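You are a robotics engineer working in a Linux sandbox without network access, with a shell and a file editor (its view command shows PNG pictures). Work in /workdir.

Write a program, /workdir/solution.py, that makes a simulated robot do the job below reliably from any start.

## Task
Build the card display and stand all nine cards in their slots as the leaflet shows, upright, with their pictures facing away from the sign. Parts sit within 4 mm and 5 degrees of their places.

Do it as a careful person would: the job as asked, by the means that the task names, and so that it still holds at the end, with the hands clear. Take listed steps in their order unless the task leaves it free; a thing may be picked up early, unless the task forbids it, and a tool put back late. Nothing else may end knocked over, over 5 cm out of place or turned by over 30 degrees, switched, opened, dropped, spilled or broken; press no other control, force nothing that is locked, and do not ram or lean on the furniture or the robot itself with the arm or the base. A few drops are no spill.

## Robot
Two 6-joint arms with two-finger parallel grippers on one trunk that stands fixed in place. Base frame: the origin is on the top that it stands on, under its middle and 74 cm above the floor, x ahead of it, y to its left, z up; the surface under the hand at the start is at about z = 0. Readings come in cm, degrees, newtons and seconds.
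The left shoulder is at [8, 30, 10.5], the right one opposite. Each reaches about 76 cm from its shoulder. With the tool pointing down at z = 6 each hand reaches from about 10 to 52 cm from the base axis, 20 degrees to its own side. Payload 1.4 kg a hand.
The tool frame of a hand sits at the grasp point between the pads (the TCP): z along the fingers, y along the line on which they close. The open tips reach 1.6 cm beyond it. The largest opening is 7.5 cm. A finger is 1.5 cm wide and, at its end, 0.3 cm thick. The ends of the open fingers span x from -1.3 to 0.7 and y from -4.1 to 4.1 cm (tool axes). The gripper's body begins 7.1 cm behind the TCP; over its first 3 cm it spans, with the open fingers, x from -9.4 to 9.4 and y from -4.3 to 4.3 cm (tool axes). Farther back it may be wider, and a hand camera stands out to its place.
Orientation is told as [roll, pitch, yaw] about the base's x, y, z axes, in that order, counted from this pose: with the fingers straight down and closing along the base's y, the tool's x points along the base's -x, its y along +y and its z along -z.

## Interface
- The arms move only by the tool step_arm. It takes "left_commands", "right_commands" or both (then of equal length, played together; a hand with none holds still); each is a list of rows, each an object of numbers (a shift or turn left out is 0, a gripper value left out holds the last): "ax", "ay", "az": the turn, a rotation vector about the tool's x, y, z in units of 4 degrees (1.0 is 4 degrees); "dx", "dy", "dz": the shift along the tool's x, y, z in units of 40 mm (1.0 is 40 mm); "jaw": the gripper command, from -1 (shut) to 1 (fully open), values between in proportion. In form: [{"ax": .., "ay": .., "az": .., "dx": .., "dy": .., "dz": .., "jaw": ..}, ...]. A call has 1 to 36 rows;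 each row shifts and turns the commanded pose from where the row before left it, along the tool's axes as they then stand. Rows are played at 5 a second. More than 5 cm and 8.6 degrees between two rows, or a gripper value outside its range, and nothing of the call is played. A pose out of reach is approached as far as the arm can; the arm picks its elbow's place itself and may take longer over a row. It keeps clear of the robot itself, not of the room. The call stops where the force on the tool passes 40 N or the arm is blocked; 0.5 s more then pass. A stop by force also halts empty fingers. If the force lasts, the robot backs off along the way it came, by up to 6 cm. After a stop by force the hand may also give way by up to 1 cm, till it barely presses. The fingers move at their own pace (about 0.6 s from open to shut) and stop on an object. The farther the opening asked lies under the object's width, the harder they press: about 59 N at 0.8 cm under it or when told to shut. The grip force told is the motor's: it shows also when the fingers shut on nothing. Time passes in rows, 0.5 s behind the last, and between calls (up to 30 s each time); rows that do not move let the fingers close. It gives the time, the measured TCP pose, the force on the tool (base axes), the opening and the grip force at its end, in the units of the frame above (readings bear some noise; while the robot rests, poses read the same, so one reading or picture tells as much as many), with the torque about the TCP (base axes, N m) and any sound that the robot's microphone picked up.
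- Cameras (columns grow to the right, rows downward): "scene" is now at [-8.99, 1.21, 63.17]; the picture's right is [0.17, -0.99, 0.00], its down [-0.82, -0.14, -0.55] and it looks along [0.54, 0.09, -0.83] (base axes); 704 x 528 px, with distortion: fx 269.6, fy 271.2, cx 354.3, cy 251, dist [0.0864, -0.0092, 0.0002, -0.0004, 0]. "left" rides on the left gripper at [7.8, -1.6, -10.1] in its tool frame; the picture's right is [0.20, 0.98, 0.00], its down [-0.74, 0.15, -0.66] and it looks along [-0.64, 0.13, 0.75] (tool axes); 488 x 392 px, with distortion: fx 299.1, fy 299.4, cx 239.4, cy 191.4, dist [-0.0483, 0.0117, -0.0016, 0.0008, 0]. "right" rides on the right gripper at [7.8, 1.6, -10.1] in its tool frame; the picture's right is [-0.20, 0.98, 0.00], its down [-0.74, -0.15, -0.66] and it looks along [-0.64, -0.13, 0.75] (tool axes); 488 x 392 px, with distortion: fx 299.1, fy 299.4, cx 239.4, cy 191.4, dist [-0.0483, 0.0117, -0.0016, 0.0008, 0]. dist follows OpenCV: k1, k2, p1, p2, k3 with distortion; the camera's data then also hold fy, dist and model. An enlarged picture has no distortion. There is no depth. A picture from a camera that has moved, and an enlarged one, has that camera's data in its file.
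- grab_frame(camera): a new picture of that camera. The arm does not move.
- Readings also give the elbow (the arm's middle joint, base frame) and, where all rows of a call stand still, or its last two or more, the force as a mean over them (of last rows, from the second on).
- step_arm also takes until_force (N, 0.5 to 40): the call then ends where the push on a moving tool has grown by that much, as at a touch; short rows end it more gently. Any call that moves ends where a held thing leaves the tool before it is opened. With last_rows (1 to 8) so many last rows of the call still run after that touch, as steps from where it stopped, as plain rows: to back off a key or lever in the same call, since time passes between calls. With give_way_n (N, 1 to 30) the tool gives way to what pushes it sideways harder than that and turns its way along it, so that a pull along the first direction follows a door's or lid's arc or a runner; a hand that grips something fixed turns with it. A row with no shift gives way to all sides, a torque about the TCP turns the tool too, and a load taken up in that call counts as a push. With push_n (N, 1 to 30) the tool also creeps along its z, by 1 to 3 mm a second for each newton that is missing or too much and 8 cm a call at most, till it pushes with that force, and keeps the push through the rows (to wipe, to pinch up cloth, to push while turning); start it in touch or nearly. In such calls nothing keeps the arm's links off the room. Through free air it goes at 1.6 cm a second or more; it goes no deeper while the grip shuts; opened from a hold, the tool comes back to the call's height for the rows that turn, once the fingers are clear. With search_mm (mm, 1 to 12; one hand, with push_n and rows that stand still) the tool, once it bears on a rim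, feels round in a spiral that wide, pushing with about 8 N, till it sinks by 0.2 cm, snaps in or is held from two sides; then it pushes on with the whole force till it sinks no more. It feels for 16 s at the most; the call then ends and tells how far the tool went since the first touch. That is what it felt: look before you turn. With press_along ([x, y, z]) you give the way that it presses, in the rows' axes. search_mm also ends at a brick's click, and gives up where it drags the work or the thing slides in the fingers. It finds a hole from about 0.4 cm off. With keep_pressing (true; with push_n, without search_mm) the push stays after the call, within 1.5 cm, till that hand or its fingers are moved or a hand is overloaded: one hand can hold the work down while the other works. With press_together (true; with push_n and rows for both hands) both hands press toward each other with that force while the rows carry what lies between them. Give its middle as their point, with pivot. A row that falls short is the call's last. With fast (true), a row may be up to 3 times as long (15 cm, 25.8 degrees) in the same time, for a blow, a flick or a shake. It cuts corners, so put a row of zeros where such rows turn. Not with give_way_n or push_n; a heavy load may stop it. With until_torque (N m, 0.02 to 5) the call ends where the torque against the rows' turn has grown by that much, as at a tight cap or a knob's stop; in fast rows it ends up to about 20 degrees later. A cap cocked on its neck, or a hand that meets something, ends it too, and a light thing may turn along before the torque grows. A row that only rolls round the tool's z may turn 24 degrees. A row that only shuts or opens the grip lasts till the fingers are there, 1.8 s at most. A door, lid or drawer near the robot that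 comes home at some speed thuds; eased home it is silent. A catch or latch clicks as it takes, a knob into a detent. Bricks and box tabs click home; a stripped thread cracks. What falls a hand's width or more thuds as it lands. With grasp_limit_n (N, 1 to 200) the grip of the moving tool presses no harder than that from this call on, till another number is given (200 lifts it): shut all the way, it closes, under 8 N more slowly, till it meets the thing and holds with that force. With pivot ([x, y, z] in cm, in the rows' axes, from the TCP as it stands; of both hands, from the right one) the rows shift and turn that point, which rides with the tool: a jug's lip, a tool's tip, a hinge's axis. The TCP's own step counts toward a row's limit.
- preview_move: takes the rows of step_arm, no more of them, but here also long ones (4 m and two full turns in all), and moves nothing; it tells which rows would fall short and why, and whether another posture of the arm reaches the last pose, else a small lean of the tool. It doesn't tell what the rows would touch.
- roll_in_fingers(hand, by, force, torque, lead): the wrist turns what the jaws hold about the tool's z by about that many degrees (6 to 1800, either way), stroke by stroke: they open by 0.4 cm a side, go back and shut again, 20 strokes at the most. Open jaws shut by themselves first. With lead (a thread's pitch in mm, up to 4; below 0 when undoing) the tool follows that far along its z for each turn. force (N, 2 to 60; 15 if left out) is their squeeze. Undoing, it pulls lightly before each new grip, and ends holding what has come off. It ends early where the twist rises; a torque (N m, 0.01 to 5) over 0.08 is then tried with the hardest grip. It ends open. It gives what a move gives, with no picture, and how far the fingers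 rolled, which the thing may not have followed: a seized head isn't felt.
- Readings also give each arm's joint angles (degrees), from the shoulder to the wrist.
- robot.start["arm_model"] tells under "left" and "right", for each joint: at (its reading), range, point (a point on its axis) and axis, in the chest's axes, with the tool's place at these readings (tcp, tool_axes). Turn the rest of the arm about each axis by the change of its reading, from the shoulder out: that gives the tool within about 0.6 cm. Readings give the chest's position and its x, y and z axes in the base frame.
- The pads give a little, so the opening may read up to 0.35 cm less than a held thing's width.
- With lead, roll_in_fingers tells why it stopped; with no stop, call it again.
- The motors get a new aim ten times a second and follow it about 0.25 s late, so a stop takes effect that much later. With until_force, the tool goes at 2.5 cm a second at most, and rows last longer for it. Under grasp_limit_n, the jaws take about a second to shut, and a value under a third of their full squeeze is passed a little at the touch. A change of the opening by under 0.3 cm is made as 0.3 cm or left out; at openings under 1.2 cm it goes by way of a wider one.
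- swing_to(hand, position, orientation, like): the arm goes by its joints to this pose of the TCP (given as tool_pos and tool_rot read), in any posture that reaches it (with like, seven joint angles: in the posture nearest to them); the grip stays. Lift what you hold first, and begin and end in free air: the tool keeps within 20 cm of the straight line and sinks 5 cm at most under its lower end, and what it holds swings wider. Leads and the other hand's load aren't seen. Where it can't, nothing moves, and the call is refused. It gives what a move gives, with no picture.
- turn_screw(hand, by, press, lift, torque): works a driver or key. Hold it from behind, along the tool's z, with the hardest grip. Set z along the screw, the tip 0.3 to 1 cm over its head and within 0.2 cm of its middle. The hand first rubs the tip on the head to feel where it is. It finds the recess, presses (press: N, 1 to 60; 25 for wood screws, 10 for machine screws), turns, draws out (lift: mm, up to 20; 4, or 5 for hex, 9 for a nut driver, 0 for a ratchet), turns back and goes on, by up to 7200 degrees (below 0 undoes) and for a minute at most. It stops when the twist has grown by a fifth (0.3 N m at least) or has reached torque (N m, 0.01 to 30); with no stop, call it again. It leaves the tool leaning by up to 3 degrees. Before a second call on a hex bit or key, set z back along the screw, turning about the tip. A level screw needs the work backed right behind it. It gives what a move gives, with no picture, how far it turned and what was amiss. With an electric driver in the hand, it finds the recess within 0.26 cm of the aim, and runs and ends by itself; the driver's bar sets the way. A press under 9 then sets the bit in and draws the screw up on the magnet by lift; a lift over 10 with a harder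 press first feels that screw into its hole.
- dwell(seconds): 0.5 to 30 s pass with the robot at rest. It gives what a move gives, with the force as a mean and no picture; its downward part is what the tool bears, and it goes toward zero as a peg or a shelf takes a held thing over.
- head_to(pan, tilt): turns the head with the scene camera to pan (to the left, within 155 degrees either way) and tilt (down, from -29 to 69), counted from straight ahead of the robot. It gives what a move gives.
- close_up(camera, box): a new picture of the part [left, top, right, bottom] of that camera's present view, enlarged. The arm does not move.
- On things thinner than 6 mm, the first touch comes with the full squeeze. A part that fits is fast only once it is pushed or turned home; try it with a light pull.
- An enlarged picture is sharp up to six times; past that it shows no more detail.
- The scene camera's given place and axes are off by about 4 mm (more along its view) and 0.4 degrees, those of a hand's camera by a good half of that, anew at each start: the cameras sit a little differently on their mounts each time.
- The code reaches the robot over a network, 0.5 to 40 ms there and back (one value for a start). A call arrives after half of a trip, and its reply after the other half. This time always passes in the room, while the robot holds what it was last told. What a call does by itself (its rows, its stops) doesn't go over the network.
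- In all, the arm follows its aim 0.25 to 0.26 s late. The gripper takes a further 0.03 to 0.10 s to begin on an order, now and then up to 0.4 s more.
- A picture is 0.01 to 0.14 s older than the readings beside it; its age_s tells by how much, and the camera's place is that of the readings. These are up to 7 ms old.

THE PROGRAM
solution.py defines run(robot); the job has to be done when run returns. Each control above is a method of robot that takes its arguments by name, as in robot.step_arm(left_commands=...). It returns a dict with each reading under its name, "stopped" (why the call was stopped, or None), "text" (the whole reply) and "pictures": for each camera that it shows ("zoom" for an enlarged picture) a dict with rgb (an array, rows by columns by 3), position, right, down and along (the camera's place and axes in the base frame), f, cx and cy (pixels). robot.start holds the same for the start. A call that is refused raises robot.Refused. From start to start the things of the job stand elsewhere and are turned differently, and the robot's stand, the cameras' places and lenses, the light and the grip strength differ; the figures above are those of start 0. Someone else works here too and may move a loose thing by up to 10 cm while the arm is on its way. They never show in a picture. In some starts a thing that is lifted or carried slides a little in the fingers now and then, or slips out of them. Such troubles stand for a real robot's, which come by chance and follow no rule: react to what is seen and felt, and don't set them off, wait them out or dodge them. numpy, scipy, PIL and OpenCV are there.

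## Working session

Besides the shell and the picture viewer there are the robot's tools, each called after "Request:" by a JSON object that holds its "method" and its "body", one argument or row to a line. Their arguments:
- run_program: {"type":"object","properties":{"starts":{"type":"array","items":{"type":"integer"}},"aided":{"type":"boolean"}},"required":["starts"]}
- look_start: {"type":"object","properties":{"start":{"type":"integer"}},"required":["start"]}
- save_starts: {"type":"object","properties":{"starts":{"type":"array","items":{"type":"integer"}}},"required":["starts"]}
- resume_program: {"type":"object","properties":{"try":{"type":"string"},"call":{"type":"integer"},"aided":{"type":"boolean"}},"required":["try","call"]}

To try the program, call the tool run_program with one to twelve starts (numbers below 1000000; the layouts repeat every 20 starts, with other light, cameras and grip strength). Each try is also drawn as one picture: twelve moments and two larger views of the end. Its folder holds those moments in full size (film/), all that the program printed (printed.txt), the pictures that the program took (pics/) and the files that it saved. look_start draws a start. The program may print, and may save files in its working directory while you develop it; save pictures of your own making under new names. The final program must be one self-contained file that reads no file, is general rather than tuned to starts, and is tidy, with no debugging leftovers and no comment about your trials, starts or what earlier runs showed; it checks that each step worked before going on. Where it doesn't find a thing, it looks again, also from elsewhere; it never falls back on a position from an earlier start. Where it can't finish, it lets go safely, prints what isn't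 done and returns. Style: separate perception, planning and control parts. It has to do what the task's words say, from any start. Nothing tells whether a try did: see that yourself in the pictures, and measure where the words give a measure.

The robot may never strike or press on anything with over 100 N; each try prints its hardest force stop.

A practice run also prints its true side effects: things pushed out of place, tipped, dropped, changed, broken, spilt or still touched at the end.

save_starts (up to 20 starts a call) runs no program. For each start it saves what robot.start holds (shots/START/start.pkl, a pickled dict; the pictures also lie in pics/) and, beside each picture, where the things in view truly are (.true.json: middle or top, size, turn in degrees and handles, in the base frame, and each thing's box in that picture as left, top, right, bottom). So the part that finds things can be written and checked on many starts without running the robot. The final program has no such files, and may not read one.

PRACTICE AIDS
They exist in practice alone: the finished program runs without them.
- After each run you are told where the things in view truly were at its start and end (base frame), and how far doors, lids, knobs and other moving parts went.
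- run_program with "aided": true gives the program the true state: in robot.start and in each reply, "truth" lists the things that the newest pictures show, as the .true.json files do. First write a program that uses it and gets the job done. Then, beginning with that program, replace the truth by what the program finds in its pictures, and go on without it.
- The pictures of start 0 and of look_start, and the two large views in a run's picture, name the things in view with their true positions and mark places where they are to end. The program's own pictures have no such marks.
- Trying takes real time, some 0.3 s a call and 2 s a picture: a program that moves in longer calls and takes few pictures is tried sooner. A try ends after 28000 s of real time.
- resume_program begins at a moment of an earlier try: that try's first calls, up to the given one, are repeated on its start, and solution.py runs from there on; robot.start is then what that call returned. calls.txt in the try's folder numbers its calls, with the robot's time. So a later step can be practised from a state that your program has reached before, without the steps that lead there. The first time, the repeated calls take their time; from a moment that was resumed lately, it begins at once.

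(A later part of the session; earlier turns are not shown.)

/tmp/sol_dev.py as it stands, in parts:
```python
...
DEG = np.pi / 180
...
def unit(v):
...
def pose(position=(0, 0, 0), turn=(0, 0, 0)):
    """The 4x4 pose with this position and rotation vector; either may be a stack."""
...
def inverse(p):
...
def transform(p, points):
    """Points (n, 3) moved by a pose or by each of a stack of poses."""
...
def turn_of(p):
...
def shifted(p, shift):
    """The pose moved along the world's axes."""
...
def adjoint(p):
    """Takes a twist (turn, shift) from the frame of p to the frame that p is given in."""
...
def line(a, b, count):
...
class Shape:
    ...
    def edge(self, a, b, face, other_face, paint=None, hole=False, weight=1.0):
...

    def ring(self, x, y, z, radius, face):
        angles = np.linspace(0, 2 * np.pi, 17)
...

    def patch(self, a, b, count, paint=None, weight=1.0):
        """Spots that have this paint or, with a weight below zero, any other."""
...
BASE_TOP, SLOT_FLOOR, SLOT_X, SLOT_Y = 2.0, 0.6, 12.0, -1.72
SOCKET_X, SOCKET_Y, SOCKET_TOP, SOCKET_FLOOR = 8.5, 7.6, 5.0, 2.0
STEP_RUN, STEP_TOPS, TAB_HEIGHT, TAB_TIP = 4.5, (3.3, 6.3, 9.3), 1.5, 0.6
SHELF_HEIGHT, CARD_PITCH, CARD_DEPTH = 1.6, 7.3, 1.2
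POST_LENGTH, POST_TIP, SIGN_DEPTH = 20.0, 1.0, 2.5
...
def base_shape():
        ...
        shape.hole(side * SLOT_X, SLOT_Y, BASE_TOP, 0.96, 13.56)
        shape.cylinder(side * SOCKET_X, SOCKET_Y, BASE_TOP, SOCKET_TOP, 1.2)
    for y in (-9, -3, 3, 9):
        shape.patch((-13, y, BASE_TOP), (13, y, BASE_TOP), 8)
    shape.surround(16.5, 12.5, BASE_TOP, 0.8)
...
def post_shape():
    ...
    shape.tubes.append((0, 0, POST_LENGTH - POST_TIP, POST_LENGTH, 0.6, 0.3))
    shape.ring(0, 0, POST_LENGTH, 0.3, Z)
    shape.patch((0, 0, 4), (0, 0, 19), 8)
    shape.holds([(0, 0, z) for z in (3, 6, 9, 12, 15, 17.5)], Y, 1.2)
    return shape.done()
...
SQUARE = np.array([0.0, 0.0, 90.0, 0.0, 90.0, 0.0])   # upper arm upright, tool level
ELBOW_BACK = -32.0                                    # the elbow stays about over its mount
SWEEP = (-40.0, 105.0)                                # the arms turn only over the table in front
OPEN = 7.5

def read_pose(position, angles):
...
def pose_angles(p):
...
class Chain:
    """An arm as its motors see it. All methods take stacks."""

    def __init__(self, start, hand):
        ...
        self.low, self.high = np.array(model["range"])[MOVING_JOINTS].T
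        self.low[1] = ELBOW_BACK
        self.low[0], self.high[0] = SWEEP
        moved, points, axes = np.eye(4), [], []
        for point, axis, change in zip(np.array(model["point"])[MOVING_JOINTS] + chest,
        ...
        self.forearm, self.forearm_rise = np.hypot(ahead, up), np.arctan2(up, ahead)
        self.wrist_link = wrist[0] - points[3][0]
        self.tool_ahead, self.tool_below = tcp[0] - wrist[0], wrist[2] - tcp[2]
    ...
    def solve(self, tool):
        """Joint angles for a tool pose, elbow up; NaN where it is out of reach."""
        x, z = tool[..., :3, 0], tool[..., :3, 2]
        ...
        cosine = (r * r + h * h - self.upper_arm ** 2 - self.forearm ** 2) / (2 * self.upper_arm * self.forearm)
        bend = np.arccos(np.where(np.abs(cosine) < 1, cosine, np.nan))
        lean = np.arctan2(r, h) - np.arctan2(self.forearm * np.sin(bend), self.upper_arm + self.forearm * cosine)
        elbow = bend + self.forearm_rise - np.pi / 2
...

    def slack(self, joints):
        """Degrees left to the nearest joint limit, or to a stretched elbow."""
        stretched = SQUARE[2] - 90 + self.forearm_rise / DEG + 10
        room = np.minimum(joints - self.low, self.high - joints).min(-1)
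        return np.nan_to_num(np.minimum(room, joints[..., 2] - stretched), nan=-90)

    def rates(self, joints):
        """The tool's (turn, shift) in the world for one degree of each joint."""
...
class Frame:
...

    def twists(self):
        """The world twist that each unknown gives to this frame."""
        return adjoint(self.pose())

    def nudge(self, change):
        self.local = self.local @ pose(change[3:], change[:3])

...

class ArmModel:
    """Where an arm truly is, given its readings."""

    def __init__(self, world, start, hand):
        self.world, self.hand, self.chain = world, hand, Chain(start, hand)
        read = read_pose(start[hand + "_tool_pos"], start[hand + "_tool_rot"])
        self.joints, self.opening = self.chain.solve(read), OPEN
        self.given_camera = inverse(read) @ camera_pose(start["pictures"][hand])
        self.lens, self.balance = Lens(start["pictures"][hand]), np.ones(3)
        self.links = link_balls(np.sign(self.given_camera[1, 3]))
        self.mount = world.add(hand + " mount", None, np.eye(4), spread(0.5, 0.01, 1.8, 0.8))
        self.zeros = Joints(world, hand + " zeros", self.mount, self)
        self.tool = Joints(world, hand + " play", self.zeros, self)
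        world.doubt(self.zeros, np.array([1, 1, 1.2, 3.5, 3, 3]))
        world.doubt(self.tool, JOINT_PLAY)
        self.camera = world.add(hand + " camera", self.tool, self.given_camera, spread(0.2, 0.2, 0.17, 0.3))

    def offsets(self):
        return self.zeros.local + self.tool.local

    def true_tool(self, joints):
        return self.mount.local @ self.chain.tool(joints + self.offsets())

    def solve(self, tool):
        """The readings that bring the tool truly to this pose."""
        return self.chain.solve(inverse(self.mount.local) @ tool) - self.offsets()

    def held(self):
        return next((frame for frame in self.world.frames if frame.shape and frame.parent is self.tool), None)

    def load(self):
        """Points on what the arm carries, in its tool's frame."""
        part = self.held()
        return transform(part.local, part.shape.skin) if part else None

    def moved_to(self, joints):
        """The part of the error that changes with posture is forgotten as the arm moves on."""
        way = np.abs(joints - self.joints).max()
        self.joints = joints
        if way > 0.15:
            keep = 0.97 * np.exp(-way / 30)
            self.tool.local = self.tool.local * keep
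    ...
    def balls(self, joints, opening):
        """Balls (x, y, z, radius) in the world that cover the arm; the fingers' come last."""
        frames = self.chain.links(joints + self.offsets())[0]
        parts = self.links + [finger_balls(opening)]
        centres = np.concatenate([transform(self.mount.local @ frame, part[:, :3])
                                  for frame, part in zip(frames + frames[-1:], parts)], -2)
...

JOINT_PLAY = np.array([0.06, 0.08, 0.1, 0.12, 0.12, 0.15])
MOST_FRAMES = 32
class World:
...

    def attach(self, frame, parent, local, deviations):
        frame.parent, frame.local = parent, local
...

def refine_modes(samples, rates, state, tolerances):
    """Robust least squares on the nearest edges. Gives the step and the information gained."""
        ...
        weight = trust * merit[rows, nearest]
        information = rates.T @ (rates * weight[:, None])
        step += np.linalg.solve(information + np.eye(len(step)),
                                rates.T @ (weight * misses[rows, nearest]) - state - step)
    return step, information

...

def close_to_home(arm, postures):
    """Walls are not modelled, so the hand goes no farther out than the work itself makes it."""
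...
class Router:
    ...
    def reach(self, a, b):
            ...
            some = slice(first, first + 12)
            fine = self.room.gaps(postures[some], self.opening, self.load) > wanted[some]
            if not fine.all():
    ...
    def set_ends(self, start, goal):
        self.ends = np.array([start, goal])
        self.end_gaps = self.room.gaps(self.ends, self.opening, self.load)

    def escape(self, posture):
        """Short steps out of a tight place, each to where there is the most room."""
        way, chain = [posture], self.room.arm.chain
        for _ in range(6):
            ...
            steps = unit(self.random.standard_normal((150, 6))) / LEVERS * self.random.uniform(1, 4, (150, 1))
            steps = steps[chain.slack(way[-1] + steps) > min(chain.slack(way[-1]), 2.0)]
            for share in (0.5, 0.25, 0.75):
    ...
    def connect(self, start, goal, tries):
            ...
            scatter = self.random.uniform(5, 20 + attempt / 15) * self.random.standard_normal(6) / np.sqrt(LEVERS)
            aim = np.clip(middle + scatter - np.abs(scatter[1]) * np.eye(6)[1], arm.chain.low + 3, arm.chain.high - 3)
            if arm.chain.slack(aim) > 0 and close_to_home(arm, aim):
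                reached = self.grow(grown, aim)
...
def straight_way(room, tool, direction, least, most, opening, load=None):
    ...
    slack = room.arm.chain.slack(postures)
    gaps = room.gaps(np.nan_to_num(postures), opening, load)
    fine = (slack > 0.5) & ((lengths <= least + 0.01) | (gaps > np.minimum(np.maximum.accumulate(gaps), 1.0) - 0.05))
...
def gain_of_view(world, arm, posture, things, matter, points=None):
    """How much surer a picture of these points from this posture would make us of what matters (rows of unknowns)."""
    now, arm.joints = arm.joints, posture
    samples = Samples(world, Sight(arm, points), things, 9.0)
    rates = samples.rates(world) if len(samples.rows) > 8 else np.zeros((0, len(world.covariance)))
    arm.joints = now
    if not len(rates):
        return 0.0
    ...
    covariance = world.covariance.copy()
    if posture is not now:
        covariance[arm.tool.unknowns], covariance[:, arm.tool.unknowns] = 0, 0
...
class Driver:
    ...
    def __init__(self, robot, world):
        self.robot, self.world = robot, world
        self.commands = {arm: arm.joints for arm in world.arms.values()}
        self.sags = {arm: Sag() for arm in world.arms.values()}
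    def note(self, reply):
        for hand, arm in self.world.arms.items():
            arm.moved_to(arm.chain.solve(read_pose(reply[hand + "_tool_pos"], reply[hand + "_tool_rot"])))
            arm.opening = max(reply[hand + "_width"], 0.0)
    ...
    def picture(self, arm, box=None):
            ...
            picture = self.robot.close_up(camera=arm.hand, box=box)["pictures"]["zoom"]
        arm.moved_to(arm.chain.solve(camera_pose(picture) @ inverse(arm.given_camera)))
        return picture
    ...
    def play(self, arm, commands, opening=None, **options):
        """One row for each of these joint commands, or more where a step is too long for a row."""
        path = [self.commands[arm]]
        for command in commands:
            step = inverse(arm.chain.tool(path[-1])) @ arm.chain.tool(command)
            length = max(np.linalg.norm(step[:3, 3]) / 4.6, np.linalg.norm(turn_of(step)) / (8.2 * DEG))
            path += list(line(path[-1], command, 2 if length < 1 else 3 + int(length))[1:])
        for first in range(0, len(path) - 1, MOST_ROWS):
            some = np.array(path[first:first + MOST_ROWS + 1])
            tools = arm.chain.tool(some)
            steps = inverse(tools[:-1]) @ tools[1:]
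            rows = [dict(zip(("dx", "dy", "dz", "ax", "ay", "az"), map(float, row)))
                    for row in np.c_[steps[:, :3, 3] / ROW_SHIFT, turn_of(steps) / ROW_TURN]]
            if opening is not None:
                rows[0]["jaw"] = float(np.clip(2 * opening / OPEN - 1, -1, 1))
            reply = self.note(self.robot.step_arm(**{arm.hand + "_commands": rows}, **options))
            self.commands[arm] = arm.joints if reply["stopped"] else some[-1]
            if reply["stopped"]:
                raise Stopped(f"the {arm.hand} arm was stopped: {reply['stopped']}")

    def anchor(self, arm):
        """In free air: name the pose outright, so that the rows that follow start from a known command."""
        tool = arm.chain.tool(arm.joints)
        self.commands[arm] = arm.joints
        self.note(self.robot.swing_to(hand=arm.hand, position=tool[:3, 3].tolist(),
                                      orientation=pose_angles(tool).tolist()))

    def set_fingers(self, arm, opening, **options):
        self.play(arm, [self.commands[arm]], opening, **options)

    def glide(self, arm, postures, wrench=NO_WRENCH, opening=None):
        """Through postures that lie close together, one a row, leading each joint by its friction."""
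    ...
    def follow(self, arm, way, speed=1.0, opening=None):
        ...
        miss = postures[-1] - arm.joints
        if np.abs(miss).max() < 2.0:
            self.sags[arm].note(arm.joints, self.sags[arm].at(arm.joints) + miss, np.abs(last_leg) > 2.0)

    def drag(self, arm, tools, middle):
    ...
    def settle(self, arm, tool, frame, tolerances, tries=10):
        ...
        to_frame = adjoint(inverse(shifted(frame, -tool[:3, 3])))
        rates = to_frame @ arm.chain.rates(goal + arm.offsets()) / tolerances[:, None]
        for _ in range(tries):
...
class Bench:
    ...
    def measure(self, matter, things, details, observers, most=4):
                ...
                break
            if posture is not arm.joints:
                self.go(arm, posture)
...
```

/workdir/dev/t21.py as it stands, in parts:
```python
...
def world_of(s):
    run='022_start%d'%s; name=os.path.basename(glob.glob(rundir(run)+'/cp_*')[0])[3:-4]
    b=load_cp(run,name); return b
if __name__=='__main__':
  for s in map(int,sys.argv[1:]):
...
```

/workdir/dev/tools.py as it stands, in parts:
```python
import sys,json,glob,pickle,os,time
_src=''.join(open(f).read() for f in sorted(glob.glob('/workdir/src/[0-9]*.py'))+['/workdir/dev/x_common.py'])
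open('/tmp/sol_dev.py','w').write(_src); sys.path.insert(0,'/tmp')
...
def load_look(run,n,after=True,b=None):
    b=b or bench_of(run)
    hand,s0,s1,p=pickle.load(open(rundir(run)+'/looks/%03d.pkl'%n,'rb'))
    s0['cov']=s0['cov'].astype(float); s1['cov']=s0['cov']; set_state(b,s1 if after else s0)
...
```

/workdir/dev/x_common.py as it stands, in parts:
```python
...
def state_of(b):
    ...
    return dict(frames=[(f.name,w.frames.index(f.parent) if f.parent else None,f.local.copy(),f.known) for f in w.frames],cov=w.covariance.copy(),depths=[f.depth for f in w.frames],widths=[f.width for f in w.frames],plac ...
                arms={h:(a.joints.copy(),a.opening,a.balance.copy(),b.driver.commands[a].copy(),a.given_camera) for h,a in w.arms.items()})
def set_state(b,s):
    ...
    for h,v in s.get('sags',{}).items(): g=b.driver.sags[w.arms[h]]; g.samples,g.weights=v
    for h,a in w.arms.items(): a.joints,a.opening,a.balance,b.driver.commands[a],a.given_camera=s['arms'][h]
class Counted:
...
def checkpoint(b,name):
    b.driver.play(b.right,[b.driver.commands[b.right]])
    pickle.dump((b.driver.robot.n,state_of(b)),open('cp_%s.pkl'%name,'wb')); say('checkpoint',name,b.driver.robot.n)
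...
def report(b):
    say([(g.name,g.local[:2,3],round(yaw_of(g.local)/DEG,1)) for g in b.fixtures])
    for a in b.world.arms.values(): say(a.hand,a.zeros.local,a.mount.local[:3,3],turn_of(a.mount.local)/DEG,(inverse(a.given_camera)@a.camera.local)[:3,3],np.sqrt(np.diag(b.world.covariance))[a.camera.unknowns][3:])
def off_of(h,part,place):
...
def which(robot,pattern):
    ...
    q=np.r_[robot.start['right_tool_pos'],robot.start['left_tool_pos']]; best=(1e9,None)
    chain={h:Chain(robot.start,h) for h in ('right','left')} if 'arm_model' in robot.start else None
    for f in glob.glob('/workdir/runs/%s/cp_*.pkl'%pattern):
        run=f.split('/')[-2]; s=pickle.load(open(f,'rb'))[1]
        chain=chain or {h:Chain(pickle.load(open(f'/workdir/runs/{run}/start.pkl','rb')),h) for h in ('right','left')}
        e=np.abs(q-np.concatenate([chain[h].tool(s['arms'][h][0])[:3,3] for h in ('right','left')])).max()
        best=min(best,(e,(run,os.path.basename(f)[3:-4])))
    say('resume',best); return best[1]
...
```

```bash
cd /workdir/dev && cp -r ../src /tmp/src_033 && cp -r ../src ../src_033 && python3 - <<'E'
from ed import *
sub('30','"""An arm as its motors see it. All methods take stacks."""','"""An arm\'s links and joints. All methods take stacks."""')
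sub('30','"""Joint angles for a tool pose, elbow up; NaN where it is out of reach."""','"""Joint angles for a tool pose, elbow up; stretched where it is out of reach."""')
sub('30',"""        bend = np.arccos(np.where(np.abs(cosine) < 1, cosine, np.nan))
        lean = np.arctan2(r, h) - np.arctan2(self.forearm * np.sin(bend), self.upper_arm + self.forearm * cosine)""",
"""        bend = np.arccos(np.clip(cosine, -1, 1))
        lean = np.arctan2(r, h) - np.arctan2(self.forearm * np.sin(bend), self.upper_arm + self.forearm * np.cos(bend))""")
sub('30',"""        stretched = SQUARE[2] - 90 + self.forearm_rise / DEG + 10
        room = np.minimum(joints - self.low, self.high - joints).min(-1)
        return np.nan_to_num(np.minimum(room, joints[..., 2] - stretched), nan=-90)""",
"""        return np.minimum(joints - self.low, self.high - joints).min(-1)""")
sub('30',"        self.wrist_link = wrist[0]","        self.low[2] = self.forearm_rise / DEG + ELBOW_BENT\n        self.wrist_link = wrist[0]")
sub('30',"SWEEP = (","ELBOW_BENT = 13.0                                     # a straighter arm is hard to steer\nSWEEP = (")
sub('30','"""Degrees left to the nearest joint limit, or to a stretched elbow."""','"""Degrees left to the nearest joint limit."""')
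between('40',"    def twists(self):\n        _, points, axes = self.arm.chain.links","    def nudge(self, change):\n        self.local = self.local + change",
'''    def twists(self):
        _, points, axes = self.arm.chain.links(self.arm.joints)
        return adjoint(self.arm.stand()) @ np.vstack([axes.T, np.cross(points, axes).T]) * DEG

''')
between('40',"class ArmModel:","    def held(self):",'''class ArmModel:
    """Where an arm truly is, given its readings.

    These err by an angle in each joint and by a shift, such that they are about right at the start.
    The mount's position holds that shift, and its turn how far the arm leans on its foot.
    """

    def __init__(self, world, start, hand):
        self.world, self.hand, self.chain = world, hand, Chain(start, hand)
        self.read, self.opening = read_pose(start[hand + "_tool_pos"], start[hand + "_tool_rot"]), OPEN
        self.given_camera = inverse(self.read) @ camera_pose(start["pictures"][hand])
        self.lens, self.balance = Lens(start["pictures"][hand]), np.ones(3)
        self.links = link_balls(np.sign(self.given_camera[1, 3]))
        self.mount = world.add(hand + " mount", None, pose(self.chain.foot), spread(0.5, 0.01, 3.0, 2.0))
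        self.zeros = Joints(world, hand + " zeros", self.mount, self)
        self.tool = Joints(world, hand + " play", self.zeros, self)
        world.doubt(self.zeros, np.array([1, 0.8, 0.8, 3.5, 2.5, 3]))
        world.narrow(adjoint(inverse(self.read))[3:] @ world.twists(self.tool) / 0.2)
        world.doubt(self.tool, JOINT_PLAY)
        self.camera = world.add(hand + " camera", self.tool, self.given_camera, spread(0.2, 0.2, 0.17, 0.3))

    def posture(self, read):
        """The true joint angles at which the tool's pose reads so."""
        return self.chain.solve(shifted(read, self.mount.local[:3, 3] - self.chain.foot)) + self.zeros.local + self.tool.local

    def reading(self, joints):
        return shifted(self.chain.tool(joints - self.zeros.local - self.tool.local), self.chain.foot - self.mount.local[:3, 3])

    @property
    def joints(self):
        return self.posture(self.read)

    def stand(self):
        result = self.mount.local.copy()
        result[:3, 3] = self.chain.foot - result[:3, :3] @ self.chain.foot
        return result

    def true_tool(self, joints):
        return self.stand() @ self.chain.tool(joints)

    def solve(self, tool):
        return self.chain.solve(inverse(self.stand()) @ tool)

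''')
between('40',"    def moved_to(self, joints):","            keep = 0.97",'''    def moved_to(self, read):
        """The part of the error that changes with posture is forgotten as the arm moves on."""
        way = np.abs(self.posture(read) - self.joints).max()
        self.read = read
        if way > 0.15:
''')
sub('40',"frames = self.chain.links(joints + self.offsets())[0]","frames = self.chain.links(joints)[0]")
sub('40',"transform(self.mount.local @ frame, part[:, :3])","transform(self.stand() @ frame, part[:, :3])")
sub('40',"    def attach(self, frame, parent","""    def narrow(self, rows):
        \"\"\"Take it as known that these errors are about zero, to within one.\"\"\"
        cross = self.covariance @ rows.T
        self.covariance -= cross @ np.linalg.solve(np.eye(len(rows)) + rows @ cross, cross.T)

    def attach(self, frame, parent""")
sub('50',"np.nan_to_num(postures)","postures")
sub('50',"    now, arm.joints = arm.joints, posture\n","    now, moved = arm.read, np.abs(posture - arm.joints).max() > 0.1\n    arm.read = arm.reading(posture)\n")
sub('50',"    arm.joints = now\n","    arm.read = now\n")
sub('50',"    if posture is not now:","    if moved:")
sub('70',"            if posture is not arm.joints:","            if np.abs(posture - arm.joints).max() > 0.1:")
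sub('60',"self.commands = {arm: arm.joints for","self.commands = {arm: arm.read for")
sub('60','arm.moved_to(arm.chain.solve(read_pose(reply[hand + "_tool_pos"], reply[hand + "_tool_rot"])))','arm.moved_to(read_pose(reply[hand + "_tool_pos"], reply[hand + "_tool_rot"]))')
sub('60',"arm.moved_to(arm.chain.solve(camera_pose(picture) @ inverse(arm.given_camera)))","arm.moved_to(camera_pose(picture) @ inverse(arm.given_camera))")
between('60',"        path = [self.commands[arm]]","    def glide(self",'''        path = [self.commands[arm]]
        for command in commands:
            step = inverse(path[-1]) @ arm.reading(command)
            length = max(np.linalg.norm(step[:3, 3]) / 4.6, np.linalg.norm(turn_of(step)) / (8.2 * DEG))
            path += list(arm.reading(line(arm.posture(path[-1]), command, 2 if length < 1 else 3 + int(length))[1:]))
        for first in range(0, len(path) - 1, MOST_ROWS):
            self.send(arm, np.array(path[first:first + MOST_ROWS + 1]), opening, **options)

    def send(self, arm, tools, opening, **options):
        steps = inverse(tools[:-1]) @ tools[1:]
        rows = [dict(zip(("dx", "dy", "dz", "ax", "ay", "az"), map(float, row)))
                for row in np.c_[steps[:, :3, 3] / ROW_SHIFT, turn_of(steps) / ROW_TURN]]
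        if opening is not None:
            rows[0]["jaw"] = float(np.clip(2 * opening / OPEN - 1, -1, 1))
        reply = self.note(self.robot.step_arm(**{arm.hand + "_commands": rows}, **options))
        self.commands[arm] = arm.read if reply["stopped"] else tools[-1]
        if reply["stopped"]:
            raise Stopped(f"the {arm.hand} arm was stopped: {reply['stopped']}")

    def anchor(self, arm):
        """In free air: name the pose outright, so that the rows that follow start from a known command."""
        self.commands[arm] = tool = arm.read
        self.note(self.robot.swing_to(hand=arm.hand, position=tool[:3, 3].tolist(),
                                      orientation=pose_angles(tool).tolist()))

    def set_fingers(self, arm, opening, **options):
        self.send(arm, np.array([self.commands[arm]] * 2), opening, **options)

''')
sub('60',"arm.chain.rates(goal + arm.offsets())","arm.chain.rates(goal)")
f='/workdir/dev/x_common.py'
sub(f,"arms={h:(a.joints.copy(),","arms={h:(a.read.copy(),")
sub(f,"a.joints,a.opening,a.balance,b.driver.commands[a],a.given_camera=s['arms'][h]","a.read,a.opening,a.balance,b.driver.commands[a],a.given_camera=s['arms'][h]")
sub(f,"b.driver.play(b.right,[b.driver.commands[b.right]])","b.driver.set_fingers(b.right,None)")
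between(f,"    chain={h:Chain(robot.start,h)","        best=min(best","""    for f in glob.glob('/workdir/runs/%s/cp_*.pkl'%pattern):
        run=f.split('/')[-2]; s=pickle.load(open(f,'rb'))[1]
        if s['arms']['left'][0].shape!=(4,4): continue
        e=np.abs(q-np.concatenate([s['arms'][h][0][:3,3] for h in ('right','left')])).max()-1e-5*int(run[:3])
""")
sub(f,"a.mount.local[:3,3],turn_of","a.mount.local[:3,3]-a.chain.foot,turn_of")
E
grep -n "offsets()\|commands\[" ../src/*.py | grep -v 60_control
cat > /workdir/dev/t22.py <<'E'
# replay the calibration pictures of old runs through the present filter
from tools import *
def replay(run,upto):
    b=bench_of(run); w=b.world; plays_=[]
    for n in looks_of(run):
        if n>upto: break
        hand,s0,s1,p=pickle.load(open(rundir(run)+'/looks/%03d.pkl'%n,'rb')); p['rgb']=cv2.imdecode(p['rgb'],1); a=w.arms[hand]
        for h,e in w.arms.items():
            q=s0['arms'][h][0]; e.moved_to(q if q.shape==(4,4) else e.chain.tool(q)); e.opening=s0['arms'][h][1]
        b.driver.picture=lambda *x:p
        v,fits=sol_dev._look(b,a)
        if any(f.good for f in fits.values()): plays_.append((a.tool.local/JOINT_PLAY))
        if not all(r.known for r in b.fixtures):
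            for r in b.fixtures:
                if not r.known and (r is b.base or b.base.known): locate(w,v,r)
    return b,np.array(plays_)
if __name__=='__main__':
  for s in sys.argv[1:]:
    b,P=replay('022_start'+s,60)
    print(s,'white err',flat_row(b.white_tray.pose())/[1,1,DEG]-[24.79,15.16,135],'play rms',np.sqrt((P[4:]**2).mean(0)),len(P))
    for a in (b.left,b.right): print('    ',a.zeros.local,a.mount.local[:3,3]-a.chain.foot,turn_of(a.mount.local)/DEG,(inverse(a.given_camera)@a.camera.local)[:3,3])
E
python3 t22.py 4 8 9 1 3 7
```

```text
4 white err [ 0.18  0.02 -0.1 ] play rms [0.82 0.45 0.51 0.59 0.84 0.68] 21
     [-0.02  0.2   0.6  -0.66  0.27 -0.96] [ 0.15 -0.06 -0.05] [ 0.08 -0.69 -0.  ] [-0.08 -0.    0.25]
     [-0.2   0.67  0.53  5.5  -0.42  3.66] [ 2.47 -0.26 -0.68] [-0.07 -1.1  -0.  ] [ 0.19 -0.03  0.03]
8 white err [-0.28  0.11  0.12] play rms [0.93 0.79 0.82 0.77 1.06 0.75] 22
     [0.14 0.65 0.16 7.39 2.12 0.71] [ 2.82 -0.48 -0.86] [ 0.58 -1.41 -0.01] [ 0.1  -0.23 -0.29]
     [ 3.63  0.49  0.41 -3.31  0.66 -1.43] [-1.26 -1.83  0.08] [ 0.55 -0.75 -0.01] [ 0.35 -0.14 -0.75]
9 white err [ 1.26 -0.22  2.57] play rms [0.63 0.66 0.51 0.67 0.82 0.86] 20
     [ 0.56 -0.15  0.58 -0.25  1.64  2.9 ] [0.35 0.07 0.01] [ 0.18 -0.33 -0.  ] [-0.03  0.02 -0.32]
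     [-0.12  0.56  0.71  4.38 -1.09  4.3 ] [ 2.05 -0.59 -0.63] [ 0.28 -1.36 -0.01] [-0.04  0.12 -0.14]
1 white err [ 0.11 -0.03  0.12] play rms [0.87 0.46 0.4  0.7  0.91 0.77] 19
     [-0.06  0.19  0.13  0.63  0.18  2.7 ] [ 0.38  0.19 -0.31] [ 0.3  -0.67  0.  ] [ 0.14 -0.16 -0.22]
     [0.42 0.63 0.26 3.37 1.56 0.96] [ 1.56  0.11 -0.47] [ 0.28 -0.96  0.  ] [ 0.19 -0.1   0.17]
3 white err [0.33 0.8  5.94] play rms [0.78 0.73 0.81 0.93 0.83 0.88] 18
     [-0.16  0.2   0.16  2.8   1.11 -3.5 ] [ 1.11 -0.6  -0.51] [-0.02 -0.86 -0.  ] [-0.06  0.08 -0.17]
     [ 0.84  0.3   0.49 -1.1   3.67 -0.43] [-0.29  0.64 -0.17] [ 0.77 -0.73 -0.01] [-0.05  0.05  0.32]
7 white err [ 0.02 -0.09  0.24] play rms [0.84 0.42 0.54 0.52 0.56 0.6 ] 22
     [-0.36  0.01  0.27 -1.61  0.23 -5.15] [-0.6  -0.58 -0.14] [ 0.16 -0.49 -0.  ] [0.01 0.19 0.09]
     [ 0.37 -0.32 -0.11  0.23  0.89  0.02] [ 0.11  0.03 -0.34] [-0.03 -0.12  0.  ] [ 0.14  0.16 -0.  ]
```

```bash
cd /workdir/dev && python3 - <<'E'
from ed import *
sub('40',"np.array([1, 0.8, 0.8, 3.5, 2.5, 3])","np.array([0.3, 0.5, 0.5, 3.5, 2.0, 3.0])")
sub('40',"spread(0.5, 0.01, 3.0, 2.0)","spread(0.6, 0.01, 3.0, 2.0)")
E
python3 t22.py 8 9 3 0 2 5 6
```

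```text
8 white err [-0.21  0.02  0.27] play rms [0.83 0.9  0.89 0.62 1.02 0.82] 22
     [-0.    0.51  0.31  7.25  2.07  0.69] [ 2.84 -0.61 -0.79] [ 0.62 -1.25 -0.  ] [ 0.1  -0.23 -0.27]
     [ 0.34  0.4   0.23 -3.1   0.79 -1.45] [-1.23  0.22 -0.01] [ 0.38 -0.72 -0.01] [ 0.36 -0.11 -0.77]
9 white err [ 1.17 -0.23  2.8 ] play rms [0.66 0.66 0.49 0.64 0.8  0.91] 20
     [ 0.33 -0.11  0.55 -0.24  1.63  2.91] [ 0.21 -0.01 -0.01] [ 0.18 -0.37 -0.  ] [-0.02  0.02 -0.31]
     [ 0.12  0.59  0.62  4.42 -1.06  4.29] [ 2.12 -0.71 -0.64] [ 0.24 -1.37 -0.01] [-0.04  0.11 -0.12]
3 white err [0.43 0.82 5.66] play rms [0.73 0.75 0.85 0.94 0.82 0.92] 18
     [ 0.1   0.28  0.26  2.71  1.11 -3.47] [ 1.28 -0.46 -0.47] [-0.03 -0.97  0.  ] [-0.06  0.07 -0.16]
     [ 0.55  0.33  0.42 -0.99  3.66 -0.47] [-0.41  0.77 -0.21] [ 0.77 -0.73 -0.01] [-0.06  0.07  0.31]
0 white err [ 0.25 -0.08  0.17] play rms [0.62 0.59 0.61 0.58 0.71 0.72] 22
     [ 0.03  0.1   0.38 -1.5   0.38 -2.18] [-0.55 -0.17 -0.13] [ 0.17 -0.8   0.  ] [ 0.14 -0.   -0.26]
     [-0.06  0.06  0.32  0.05 -0.27  1.44] [ 0.25 -0.23 -0.25] [ 0.03 -0.54  0.  ] [-0.15  0.11 -0.14]
2 white err [ 0.09  0.01 -0.05] play rms [0.72 0.57 0.41 0.6  0.66 0.68] 19
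     [ 0.41  0.08  0.46  0.31  2.41 -0.2 ] [ 0.26 -0.31 -0.19] [-0.07 -0.58 -0.  ] [-0.35 -0.17 -0.03]
     [ 0.31  0.33  0.06  0.76  0.9  -1.56] [ 0.39  0.11 -0.34] [ 0.15 -0.62  0.  ] [ 0.13 -0.04 -0.09]
5 white err [ 0.05  0.16 -0.25] play rms [0.8  0.53 0.54 0.64 0.69 0.69] 21
     [-0.26  0.23  0.58  0.33 -1.03 -0.94] [ 0.4   0.2  -0.17] [ 0.21 -0.69  0.  ] [ 0.12 -0.11  0.24]
     [ 0.05  0.69  0.13 -1.23  0.93 -0.99] [-0.55  0.24 -0.15] [ 0.18 -0.99 -0.  ] [-0.    0.27 -0.27]
6 white err [-0.22 -0.15  0.01] play rms [0.52 0.54 0.43 0.81 0.68 0.78] 21
     [-0.15  0.51  0.9  -1.32 -0.13  0.21] [-0.4  -0.07 -0.03] [ 0.11 -1.3  -0.  ] [ 0.26  0.09 -0.23]
     [ 0.52  0.08  0.52 -3.23  1.41  2.89] [-1.27 -0.23 -0.21] [ 0.25 -0.87 -0.  ] [0.19 0.13 0.07]
```

```bash
cd /workdir/dev && cat > x_reach.py <<'E'


def run(robot):
    b=begin(robot); d=b.driver; w=b.world; a=b.right
    b.job.get_to_know(); report(b)
    def test(q0,q1,n):
        q0,q1=np.array(q0,float),np.array(q1,float); b.go(a,q0)
        for t in line(q0,q1,n)[1:]:
            try: d.glide(a,line(a.joints,t,10)[1:])
            except Stopped as e: say(e)
            q=a.joints; text=LAST['text']; d.note(robot.dwell(seconds=0.7))
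            say('want',t,'as read',a.chain.solve(a.reading(t)),'miss',q-t,'then %.2f'%np.abs(a.joints-q).max(),'ja',LAST['right_joint angles'][3:5],[l for l in text.split('\n') if 'reach' in l or 'short' in l])
        d.follow(a,[q0])
    test([15,20,70,76,90,0],[15,20,70,88,90,0],7)
    test([15,45,48,30,90,0],[15,52,27,30,90,0],8)
    test([15,10,70,40,90,106],[15,10,70,40,90,118],4)
    test([15,10,70,40,90,-106],[15,10,70,40,90,-118],4)
E
python3 build.py x_common.py x_reach.py
```

```text
(no output)
```

Request:
{"method": "run_program", "body": {
  "starts": [6]
}}

```text
start 6: the program ran to its end; ended at 266 s after 104 calls; force stops 0; side effects: none; picture: runs/036_start6/film.png
truly, at the start (base frame, cm): display base middle [46.1, -7.5, 2.5], turned 125.0 degrees; stepped side middle [22.6, 22.3, 6.2], turned 135.0 degrees; sign post middle [10.3, 9.4, 10.5], turned 135.0 degrees; stepped side middle [19.7, 25.1, 6.2], turned 135.0 degrees; sign post middle [10.5, 15.6, 10.5], turned 135.0 degrees; display sign middle [62.5, -23.4, 2.8], turned -142.0 degrees; card shelf middle [74.4, -38.5, 1.3], turned -142.0 degrees; red tree card middle [24.7, 15.1, 5.0], turned 135.0 degrees; blue star card middle [29.1, 7.0, 5.0], turned 135.0 degrees; yellow bauble card middle [17.1, 7.5, 5.0], turned 135.0 degrees; card shelf middle [70.3, -33.3, 1.3], turned -142.0 degrees; green heart card middle [36.7, 14.6, 5.0], turned 135.0 degrees; pink snowman card middle [28.6, 18.9, 5.0], turned 135.0 degrees; purple wreath card middle [32.9, 10.8, 5.0], turned 135.0 degrees; card shelf middle [66.2, -28.1, 1.3], turned -142.0 degrees; orange gift card middle [25.2, 3.2, 5.0], turned 135.0 degrees
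truly, at the end (base frame, cm): display base middle [46.1, -7.5, 2.5], turned 125.0 degrees; stepped side middle [22.6, 22.3, 6.2], turned 135.0 degrees; sign post middle [10.3, 9.4, 10.5], turned 135.0 degrees; stepped side middle [19.7, 25.1, 6.2], turned 135.0 degrees; sign post middle [10.5, 15.6, 10.5], turned 135.0 degrees; display sign middle [62.5, -23.4, 2.8], turned -142.0 degrees; card shelf middle [74.4, -38.5, 1.3], turned -142.0 degrees; red tree card middle [24.7, 15.1, 5.0], turned 135.0 degrees; blue star card middle [29.1, 7.0, 5.0], turned 135.0 degrees; yellow bauble card middle [17.1, 7.5, 5.0], turned 135.0 degrees; card shelf middle [70.3, -33.3, 1.3], turned -142.0 degrees; green heart card middle [36.7, 14.6, 5.0], turned 135.0 degrees; pink snowman card middle [28.6, 18.9, 5.0], turned 135.0 degrees; purple wreath card middle [32.9, 10.8, 5.0], turned 135.0 degrees; card shelf middle [66.2, -28.1, 1.3], turned -142.0 degrees; orange gift card middle [25.2, 3.2, 5.0], turned 135.0 degrees
```

```bash
cd /workdir && cat $(ls -d runs/036* | tail -1)/log.txt | grep -v look | sed 's/  */ /g' | cut -c1-250
```

```text
> get_to_know t=1
checkpoint get_to_know57 57
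[('base', array([46.04, -7.55]), np.float64(125.6)), ('white tray', array([24.63, 15.03]), np.float64(135.2)), ('green tray', array([ 70.22, -33.31]), np.float64(-141.5)), ('leaflet', array([ 54.32, -49.31]), np.float64(140.9))]
left [-0.28 0.49 0.44 -1.21 -0.29 0.12] [-0.52 -0.09 -0.05] [ 0.32 -0.81 -0. ] [ 0.32 0.12 -0.32] [0.04 0.03 0.05]
right [ 0.56 0.18 0.62 -3.44 1.42 2.75] [-1.25 -0.22 -0.15] [ 0.42 -0.83 0. ] [0.22 0.07 0.15] [0.04 0.02 0.04]
want [15. 20. 70. 78. 90. 0.] as read [14.29 23.23 64.24 83.15 88.55 -2.9 ] miss [-0.21 -0.01 -0.25 0.3 0.02 -0.28] then 0.03 ja [63.9, 83.5] []
want [15. 20. 70. 80. 90. 0.] as read [14.29 23.23 64.24 85.15 88.56 -2.9 ] miss [-0.18 -0.02 -0.03 -0.01 0.03 -0.27] then 0.00 ja [64.2, 85.2] []
want [15. 20. 70. 82. 90. 0.] as read [14.28 23.23 64.24 87.15 88.56 -2.91] miss [-0.17 0.18 -0.33 0.28 0.04 -0.27] then 0.02 ja [63.8, 87.5] []
want [15. 20. 70. 84. 90. 0.] as read [14.28 23.23 64.24 89.15 88.57 -2.91] miss [-0.18 -0.23 1.55 -1.58 0.02 -0.39] then 0.02 ja [65.9, 87.6] []
want [15. 20. 70. 86. 90. 0.] as read [14.28 23.23 64.24 91.15 88.57 -2.91] miss [-0.2 -0.86 3.11 -3.5 -0.02 -0.41] then 0.03 ja [67.7, 87.5] []
want [15. 20. 70. 88. 90. 0.] as read [14.28 23.23 64.24 93.15 88.58 -2.91] miss [-0.21 -1.51 5.27 -5.51 0.06 -0.52] then 0.12 ja [69.8, 87.5] ['right hand out of reach, approached as far as the arm can: row 9 (row 9: joint 4 at its end (1 is at the 
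want [15. 46. 45. 30. 90. 0.] as read [14.33 52.4 32. 39.23 88.49 -2.81] miss [-0.17 -3.02 6.74 -6.59 -0.15 -0.03] then 0.31 ja [41.5, 31.2] []
want [15. 47. 42. 30. 90. 0.] as read [14.33 54.65 26.46 40.52 88.48 -2.81] miss [-0.17 -2.68 5.78 -5.68 -0.18 -0.03] then 0.08 ja [36.4, 32.7] []
want [15. 48. 39. 30. 90. 0.] as read [14.33 59.03 16.57 44.04 88.48 -2.8 ] miss [-0.14 -3.21 6.87 -6.35 -0.21 -0.02] then 0.11 ja [33.8, 32.5] []
want [15. 49. 36. 30. 90. 0.] as read [14.33 59.94 13.75 43.93 88.48 -2.8 ] miss [-0.14 -3.6 7.37 -6.67 -0.17 -0.02] then 0.09 ja [29.5, 33.0] []
want [15. 50. 33. 30. 90. 0.] as read [14.33 59.49 13.75 42.39 88.48 -2.8 ] miss [-0.22 -3.66 8.51 -6.35 -0.26 -0.03] then 0.77 ja [24.6, 34.4] []
want [15. 51. 30. 30. 90. 0.] as read [14.33 59.03 13.75 40.85 88.48 -2.79] miss [-0.13 -4.57 9.73 -7.87 -0.18 0.11] then 0.26 ja [21.8, 34.0] []
want [15. 52. 27. 30. 90. 0.] as read [14.33 58.57 13.75 39.3 88.48 -2.79] miss [-0.19 -5.53 11.76 -8.86 -0.18 0.09] then 0.34 ja [18.9, 34.1] []
want [ 15. 10. 70. 40. 90. 110.] as read [ 14.28 13.08 64.98 44.56 88.44 107.17] miss [-0.33 -3.39 7.48 -6.46 -0.47 -0.34] then 0.12 ja [73.0, 37.8] []
want [ 15. 10. 70. 40. 90. 114.] as read [ 14.28 13.08 64.98 44.56 88.44 111.17] miss [-0.34 -3.48 7.75 -6.82 -0.53 -0.17] then 0.03 ja [73.2, 37.5] []
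want [ 15. 10. 70. 40. 90. 118.] as read [ 14.28 13.08 64.98 44.56 88.44 115.17] miss [-0.31 -2.99 6.82 -5.96 -0.63 -0.09] then 0.11 ja [72.4, 38.3] []
want [ 15. 10. 70. 40. 90. -110.] as read [ 14.28 13.08 64.98 44.56 88.44 -112.83] miss [-0.4 -3.45 7.79 -6.71 -0.61 -0.1 ] then 0.10 ja [73.2, 37.6] []
want [ 15. 10. 70. 40. 90. -114.] as read [ 14.28 13.08 64.98 44.56 88.44 -116.83] miss [-0.41 -3.69 8.12 -6.97 -0.34 -0.28] then 0.07 ja [73.6, 37.3] []
want [ 15. 10. 70. 40. 90. -118.] as read [ 14.28 13.08 64.98 44.56 88.44 -120.83] miss [ 0.33 -4.11 9.17 -8.24 0.29 3.33] then 0.06 ja [74.6, 36.1] []
```

```bash
cd /workdir/dev && python3 - <<'E'
from ed import *
import glob,re
sub('30',"self.low[2] = self.forearm_rise / DEG + ELBOW_BENT","self.low[2] = self.forearm_rise / DEG + 4")
sub('30',"ELBOW_BENT = 13.0                                     # a straighter arm is hard to steer\n","")
sub('30',"        self.low[1] = ELBOW_BACK\n        self.low[0], self.high[0] = SWEEP\n","        self.low, self.high = self.low + 0.6, self.high - 0.6\n")
between('30',"    def slack(self, joints):","    def rates(self","")
between('30',"ELBOW_BACK =","OPEN = 7.5","")
sub('40',"    def held(self):",'''    def slack(self, joints):
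        """Degrees left to the nearest limit. The joints have limits, and so have their readings."""
        read = self.chain.solve(self.reading(joints))
        return np.minimum.reduce([joints - TRUE_LOW, TRUE_HIGH - joints, read - self.chain.low, self.chain.high - read]).min(-1)

    def held(self):''')
sub('40',"JOINT_PLAY = ","""# The arms turn only over the table in front, keep their elbows about over their feet, and are never quite stretched.
TRUE_LOW, TRUE_HIGH = np.array([-40, -32, 26.5, -89.5, 1, -119]), np.array([105, 118, 175, 89.5, 179, 119])
JOINT_PLAY = """)
for f in glob.glob('/workdir/src/[5-8]*.py'):
    s=open(f).read(); s=s.replace('arm.chain.slack(','arm.slack('); open(f,'w').write(s)
sub('50',"way, chain = [posture], self.room.arm.chain","way, arm = [posture], self.room.arm")
sub('50',"steps[chain.slack(way[-1] + steps) > min(chain.slack(way[-1]), 2.0)]","steps[arm.slack(way[-1] + steps) > min(arm.slack(way[-1]), 2.0)]")
sub('50',"arm.chain.low + 3, arm.chain.high - 3)","TRUE_LOW + 5, TRUE_HIGH - 5)")
sub('50',"            fine = self.room.gaps(postures[some], self.opening, self.load) > wanted[some]",
"            fine = ((self.room.gaps(postures[some], self.opening, self.load) > wanted[some])\n                    & (self.room.arm.slack(postures[some]) > self.least_slack))")
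sub('50',"        self.end_gaps = self.room.gaps(self.ends, self.opening, self.load)\n","        self.end_gaps = self.room.gaps(self.ends, self.opening, self.load)\n        self.least_slack = min(self.room.arm.slack(self.ends).min() - 1, 0.0)\n")
between('60',"        path = [self.commands[arm]]","    def send(self",'''        chain = arm.chain
        path = [chain.solve(self.commands[arm])]
        for command in np.clip(chain.solve(arm.reading(np.array(commands))), chain.low, chain.high):
            step = inverse(chain.tool(path[-1])) @ chain.tool(command)
            length = max(np.linalg.norm(step[:3, 3]) / 4.6, np.linalg.norm(turn_of(step)) / (8.2 * DEG))
            path += list(line(path[-1], command, 2 if length < 1 else 3 + int(length))[1:])
        for first in range(1, len(path), MOST_ROWS):
            self.send(arm, chain.tool(np.array(path[first:first + MOST_ROWS])), opening, **options)

''')
sub('60',"        steps = inverse(tools[:-1]) @ tools[1:]\n        rows","        steps = inverse(np.concatenate([[self.commands[arm]], tools[:-1]])) @ tools\n        rows")
sub('60',"np.array([self.commands[arm]] * 2)","self.commands[arm][None]")
sub('60',"""        self.commands[arm] = arm.read if reply["stopped"] else tools[-1]
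""","""        fell_short = "out of reach" in reply["text"]
        if fell_short: say('!! fell short',arm.joints)  # dbg
        self.commands[arm] = arm.read if reply["stopped"] or fell_short else tools[-1]
""")
sub('60',"""        if np.abs(miss).max() < 2.0:
            self.sags[arm].note(arm.joints, self.sags[arm].at(arm.joints) + miss, np.abs(last_leg) > 2.0)
""","""        if np.abs(miss).max() > 2.5:
            say('!! miss',miss,arm.joints)  # dbg
            raise Stopped(f"the {arm.hand} arm did not arrive")
        self.sags[arm].note(arm.joints, self.sags[arm].at(arm.joints) + miss, np.abs(last_leg) > 2.0)
""")
# kit
sub('20',"7.6, 5.0, 2.0","7.6, 5.0, 2.2")
sub('20',"(3.3, 6.3, 9.3), 1.5, 0.6","(3.4, 6.4, 9.4), 1.4, 0.6")
sub('20',"1.6, 7.3, 1.2","1.6, 7.3, 1.2")
sub('20',"        shape.cylinder(side * SOCKET_X, SOCKET_Y, BASE_TOP, SOCKET_TOP, 1.2)\n","        shape.cylinder(side * SOCKET_X, SOCKET_Y, BASE_TOP, SOCKET_TOP, 1.2)\n        shape.ring(side * SOCKET_X, SOCKET_Y, SOCKET_TOP, 0.78, Z, hole=True)\n")
between('20',"    def ring(self","    def patch(self",'''    def ring(self, x, y, z, radius, face, hole=False):
        angles = np.linspace(0, 2 * np.pi, 13)
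        spokes = np.c_[np.cos(angles), np.sin(angles), 0 * angles] * radius * 1.03
        for a, b in zip(spokes, spokes[1:]):
            self.edge(a + (x, y, z), b + (x, y, z), face, unit(a + b) * (-1 if hole else 1), hole=hole, weight=0.7)

''')
sub('20',"    shape.ring(0, 0, POST_LENGTH, 0.3, Z)\n","    shape.ring(0, 0, POST_LENGTH, 0.3, Z)\n    shape.ring(0, 0, 0.03, 0.56, -Z)\n")
# edge bias
between('40',"        information = rates.T @ (rates * weight[:, None])","    return step, information",'''        apart = rates - weight @ rates / (weight.sum() + 1 / EDGE_BIAS ** 2)
        information = apart.T @ (rates * weight[:, None])
        step += np.linalg.solve(information + np.eye(len(step)),
                                apart.T @ (weight * misses[rows, nearest]) - state - step)
''')
sub('40',"def refine_modes(","EDGE_BIAS = 0.3        # light and blur make things look this many pixels fatter or thinner\n\n\ndef refine_modes(")
E
grep -n "chain.slack" ../src/*.py; cat > /tmp/t.py <<'E'
import sys; sys.path.insert(0,'/workdir/dev')
from tools import *
# old look, old state: convert
def old_look(run,n):
    b=bench_of(run); w=b.world
    hand,s0,s1,p=pickle.load(open(rundir(run)+'/looks/%03d.pkl'%n,'rb')); p['rgb']=cv2.imdecode(p['rgb'],1)
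    a=w.arms[hand]; F={f[0]:f for f in s0['frames'][:8]}
    for f,(nm,pa,l,k) in list(zip(w.frames,s0['frames']))[8:]: f.name,f.parent,f.local,f.known=nm,(None if pa is None else w.frames[pa]),l,k
    for h,e in w.arms.items():
        t=F[h+' mount'][2]@e.chain.tool(s0['arms'][h][0]+F[h+' zeros'][2]+F[h+' play'][2]); e.read=t; e.opening=s0['arms'][h][1]; e.camera.local=F[h+' camera'][2]
    w.covariance=s0['cov'].astype(float)
    return b,a,View(w,a,p)
ims=[]
for run,n in (('033_start2',364),('033_start2',391),('033_start1',382),('033_start2',417)):
    b,a,v=old_look(run,n); w=b.world
    for r in (b.base,b.right.held()):
        t=r.pose(); f=fit_view(w,v,w.family(r)); print(r.name,f.total,f.overall,f.good,(r.pose()-t)[:3,3])
    v.rgb*=1.4; ims.append(overlay(w,v,s=1.45))
grid(ims)
E
python3 /tmp/t.py
```

```text
base 266.5 0.6516126921478184 True [-0.    0.02 -0.  ]
post 64.0 0.7848167789634317 True [ 0.59 -0.14 -0.12]
base 266.2 0.6565392025173338 True [-0.02 -0.02  0.  ]
post 66.2 0.8559396078759449 True [-0.54  0.1  -0.56]
base 323.0 0.6367818227585624 True [-0.03  0.05 -0.  ]
post 70.19999999999999 0.90236304840471 True [-0.23 -0.03  0.18]
base 269.6 0.6633301345999034 True [-0.01 -0.06  0.  ]
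post 62.0 0.8463211509008561 True [ 0.33 -0.06  0.03]
```

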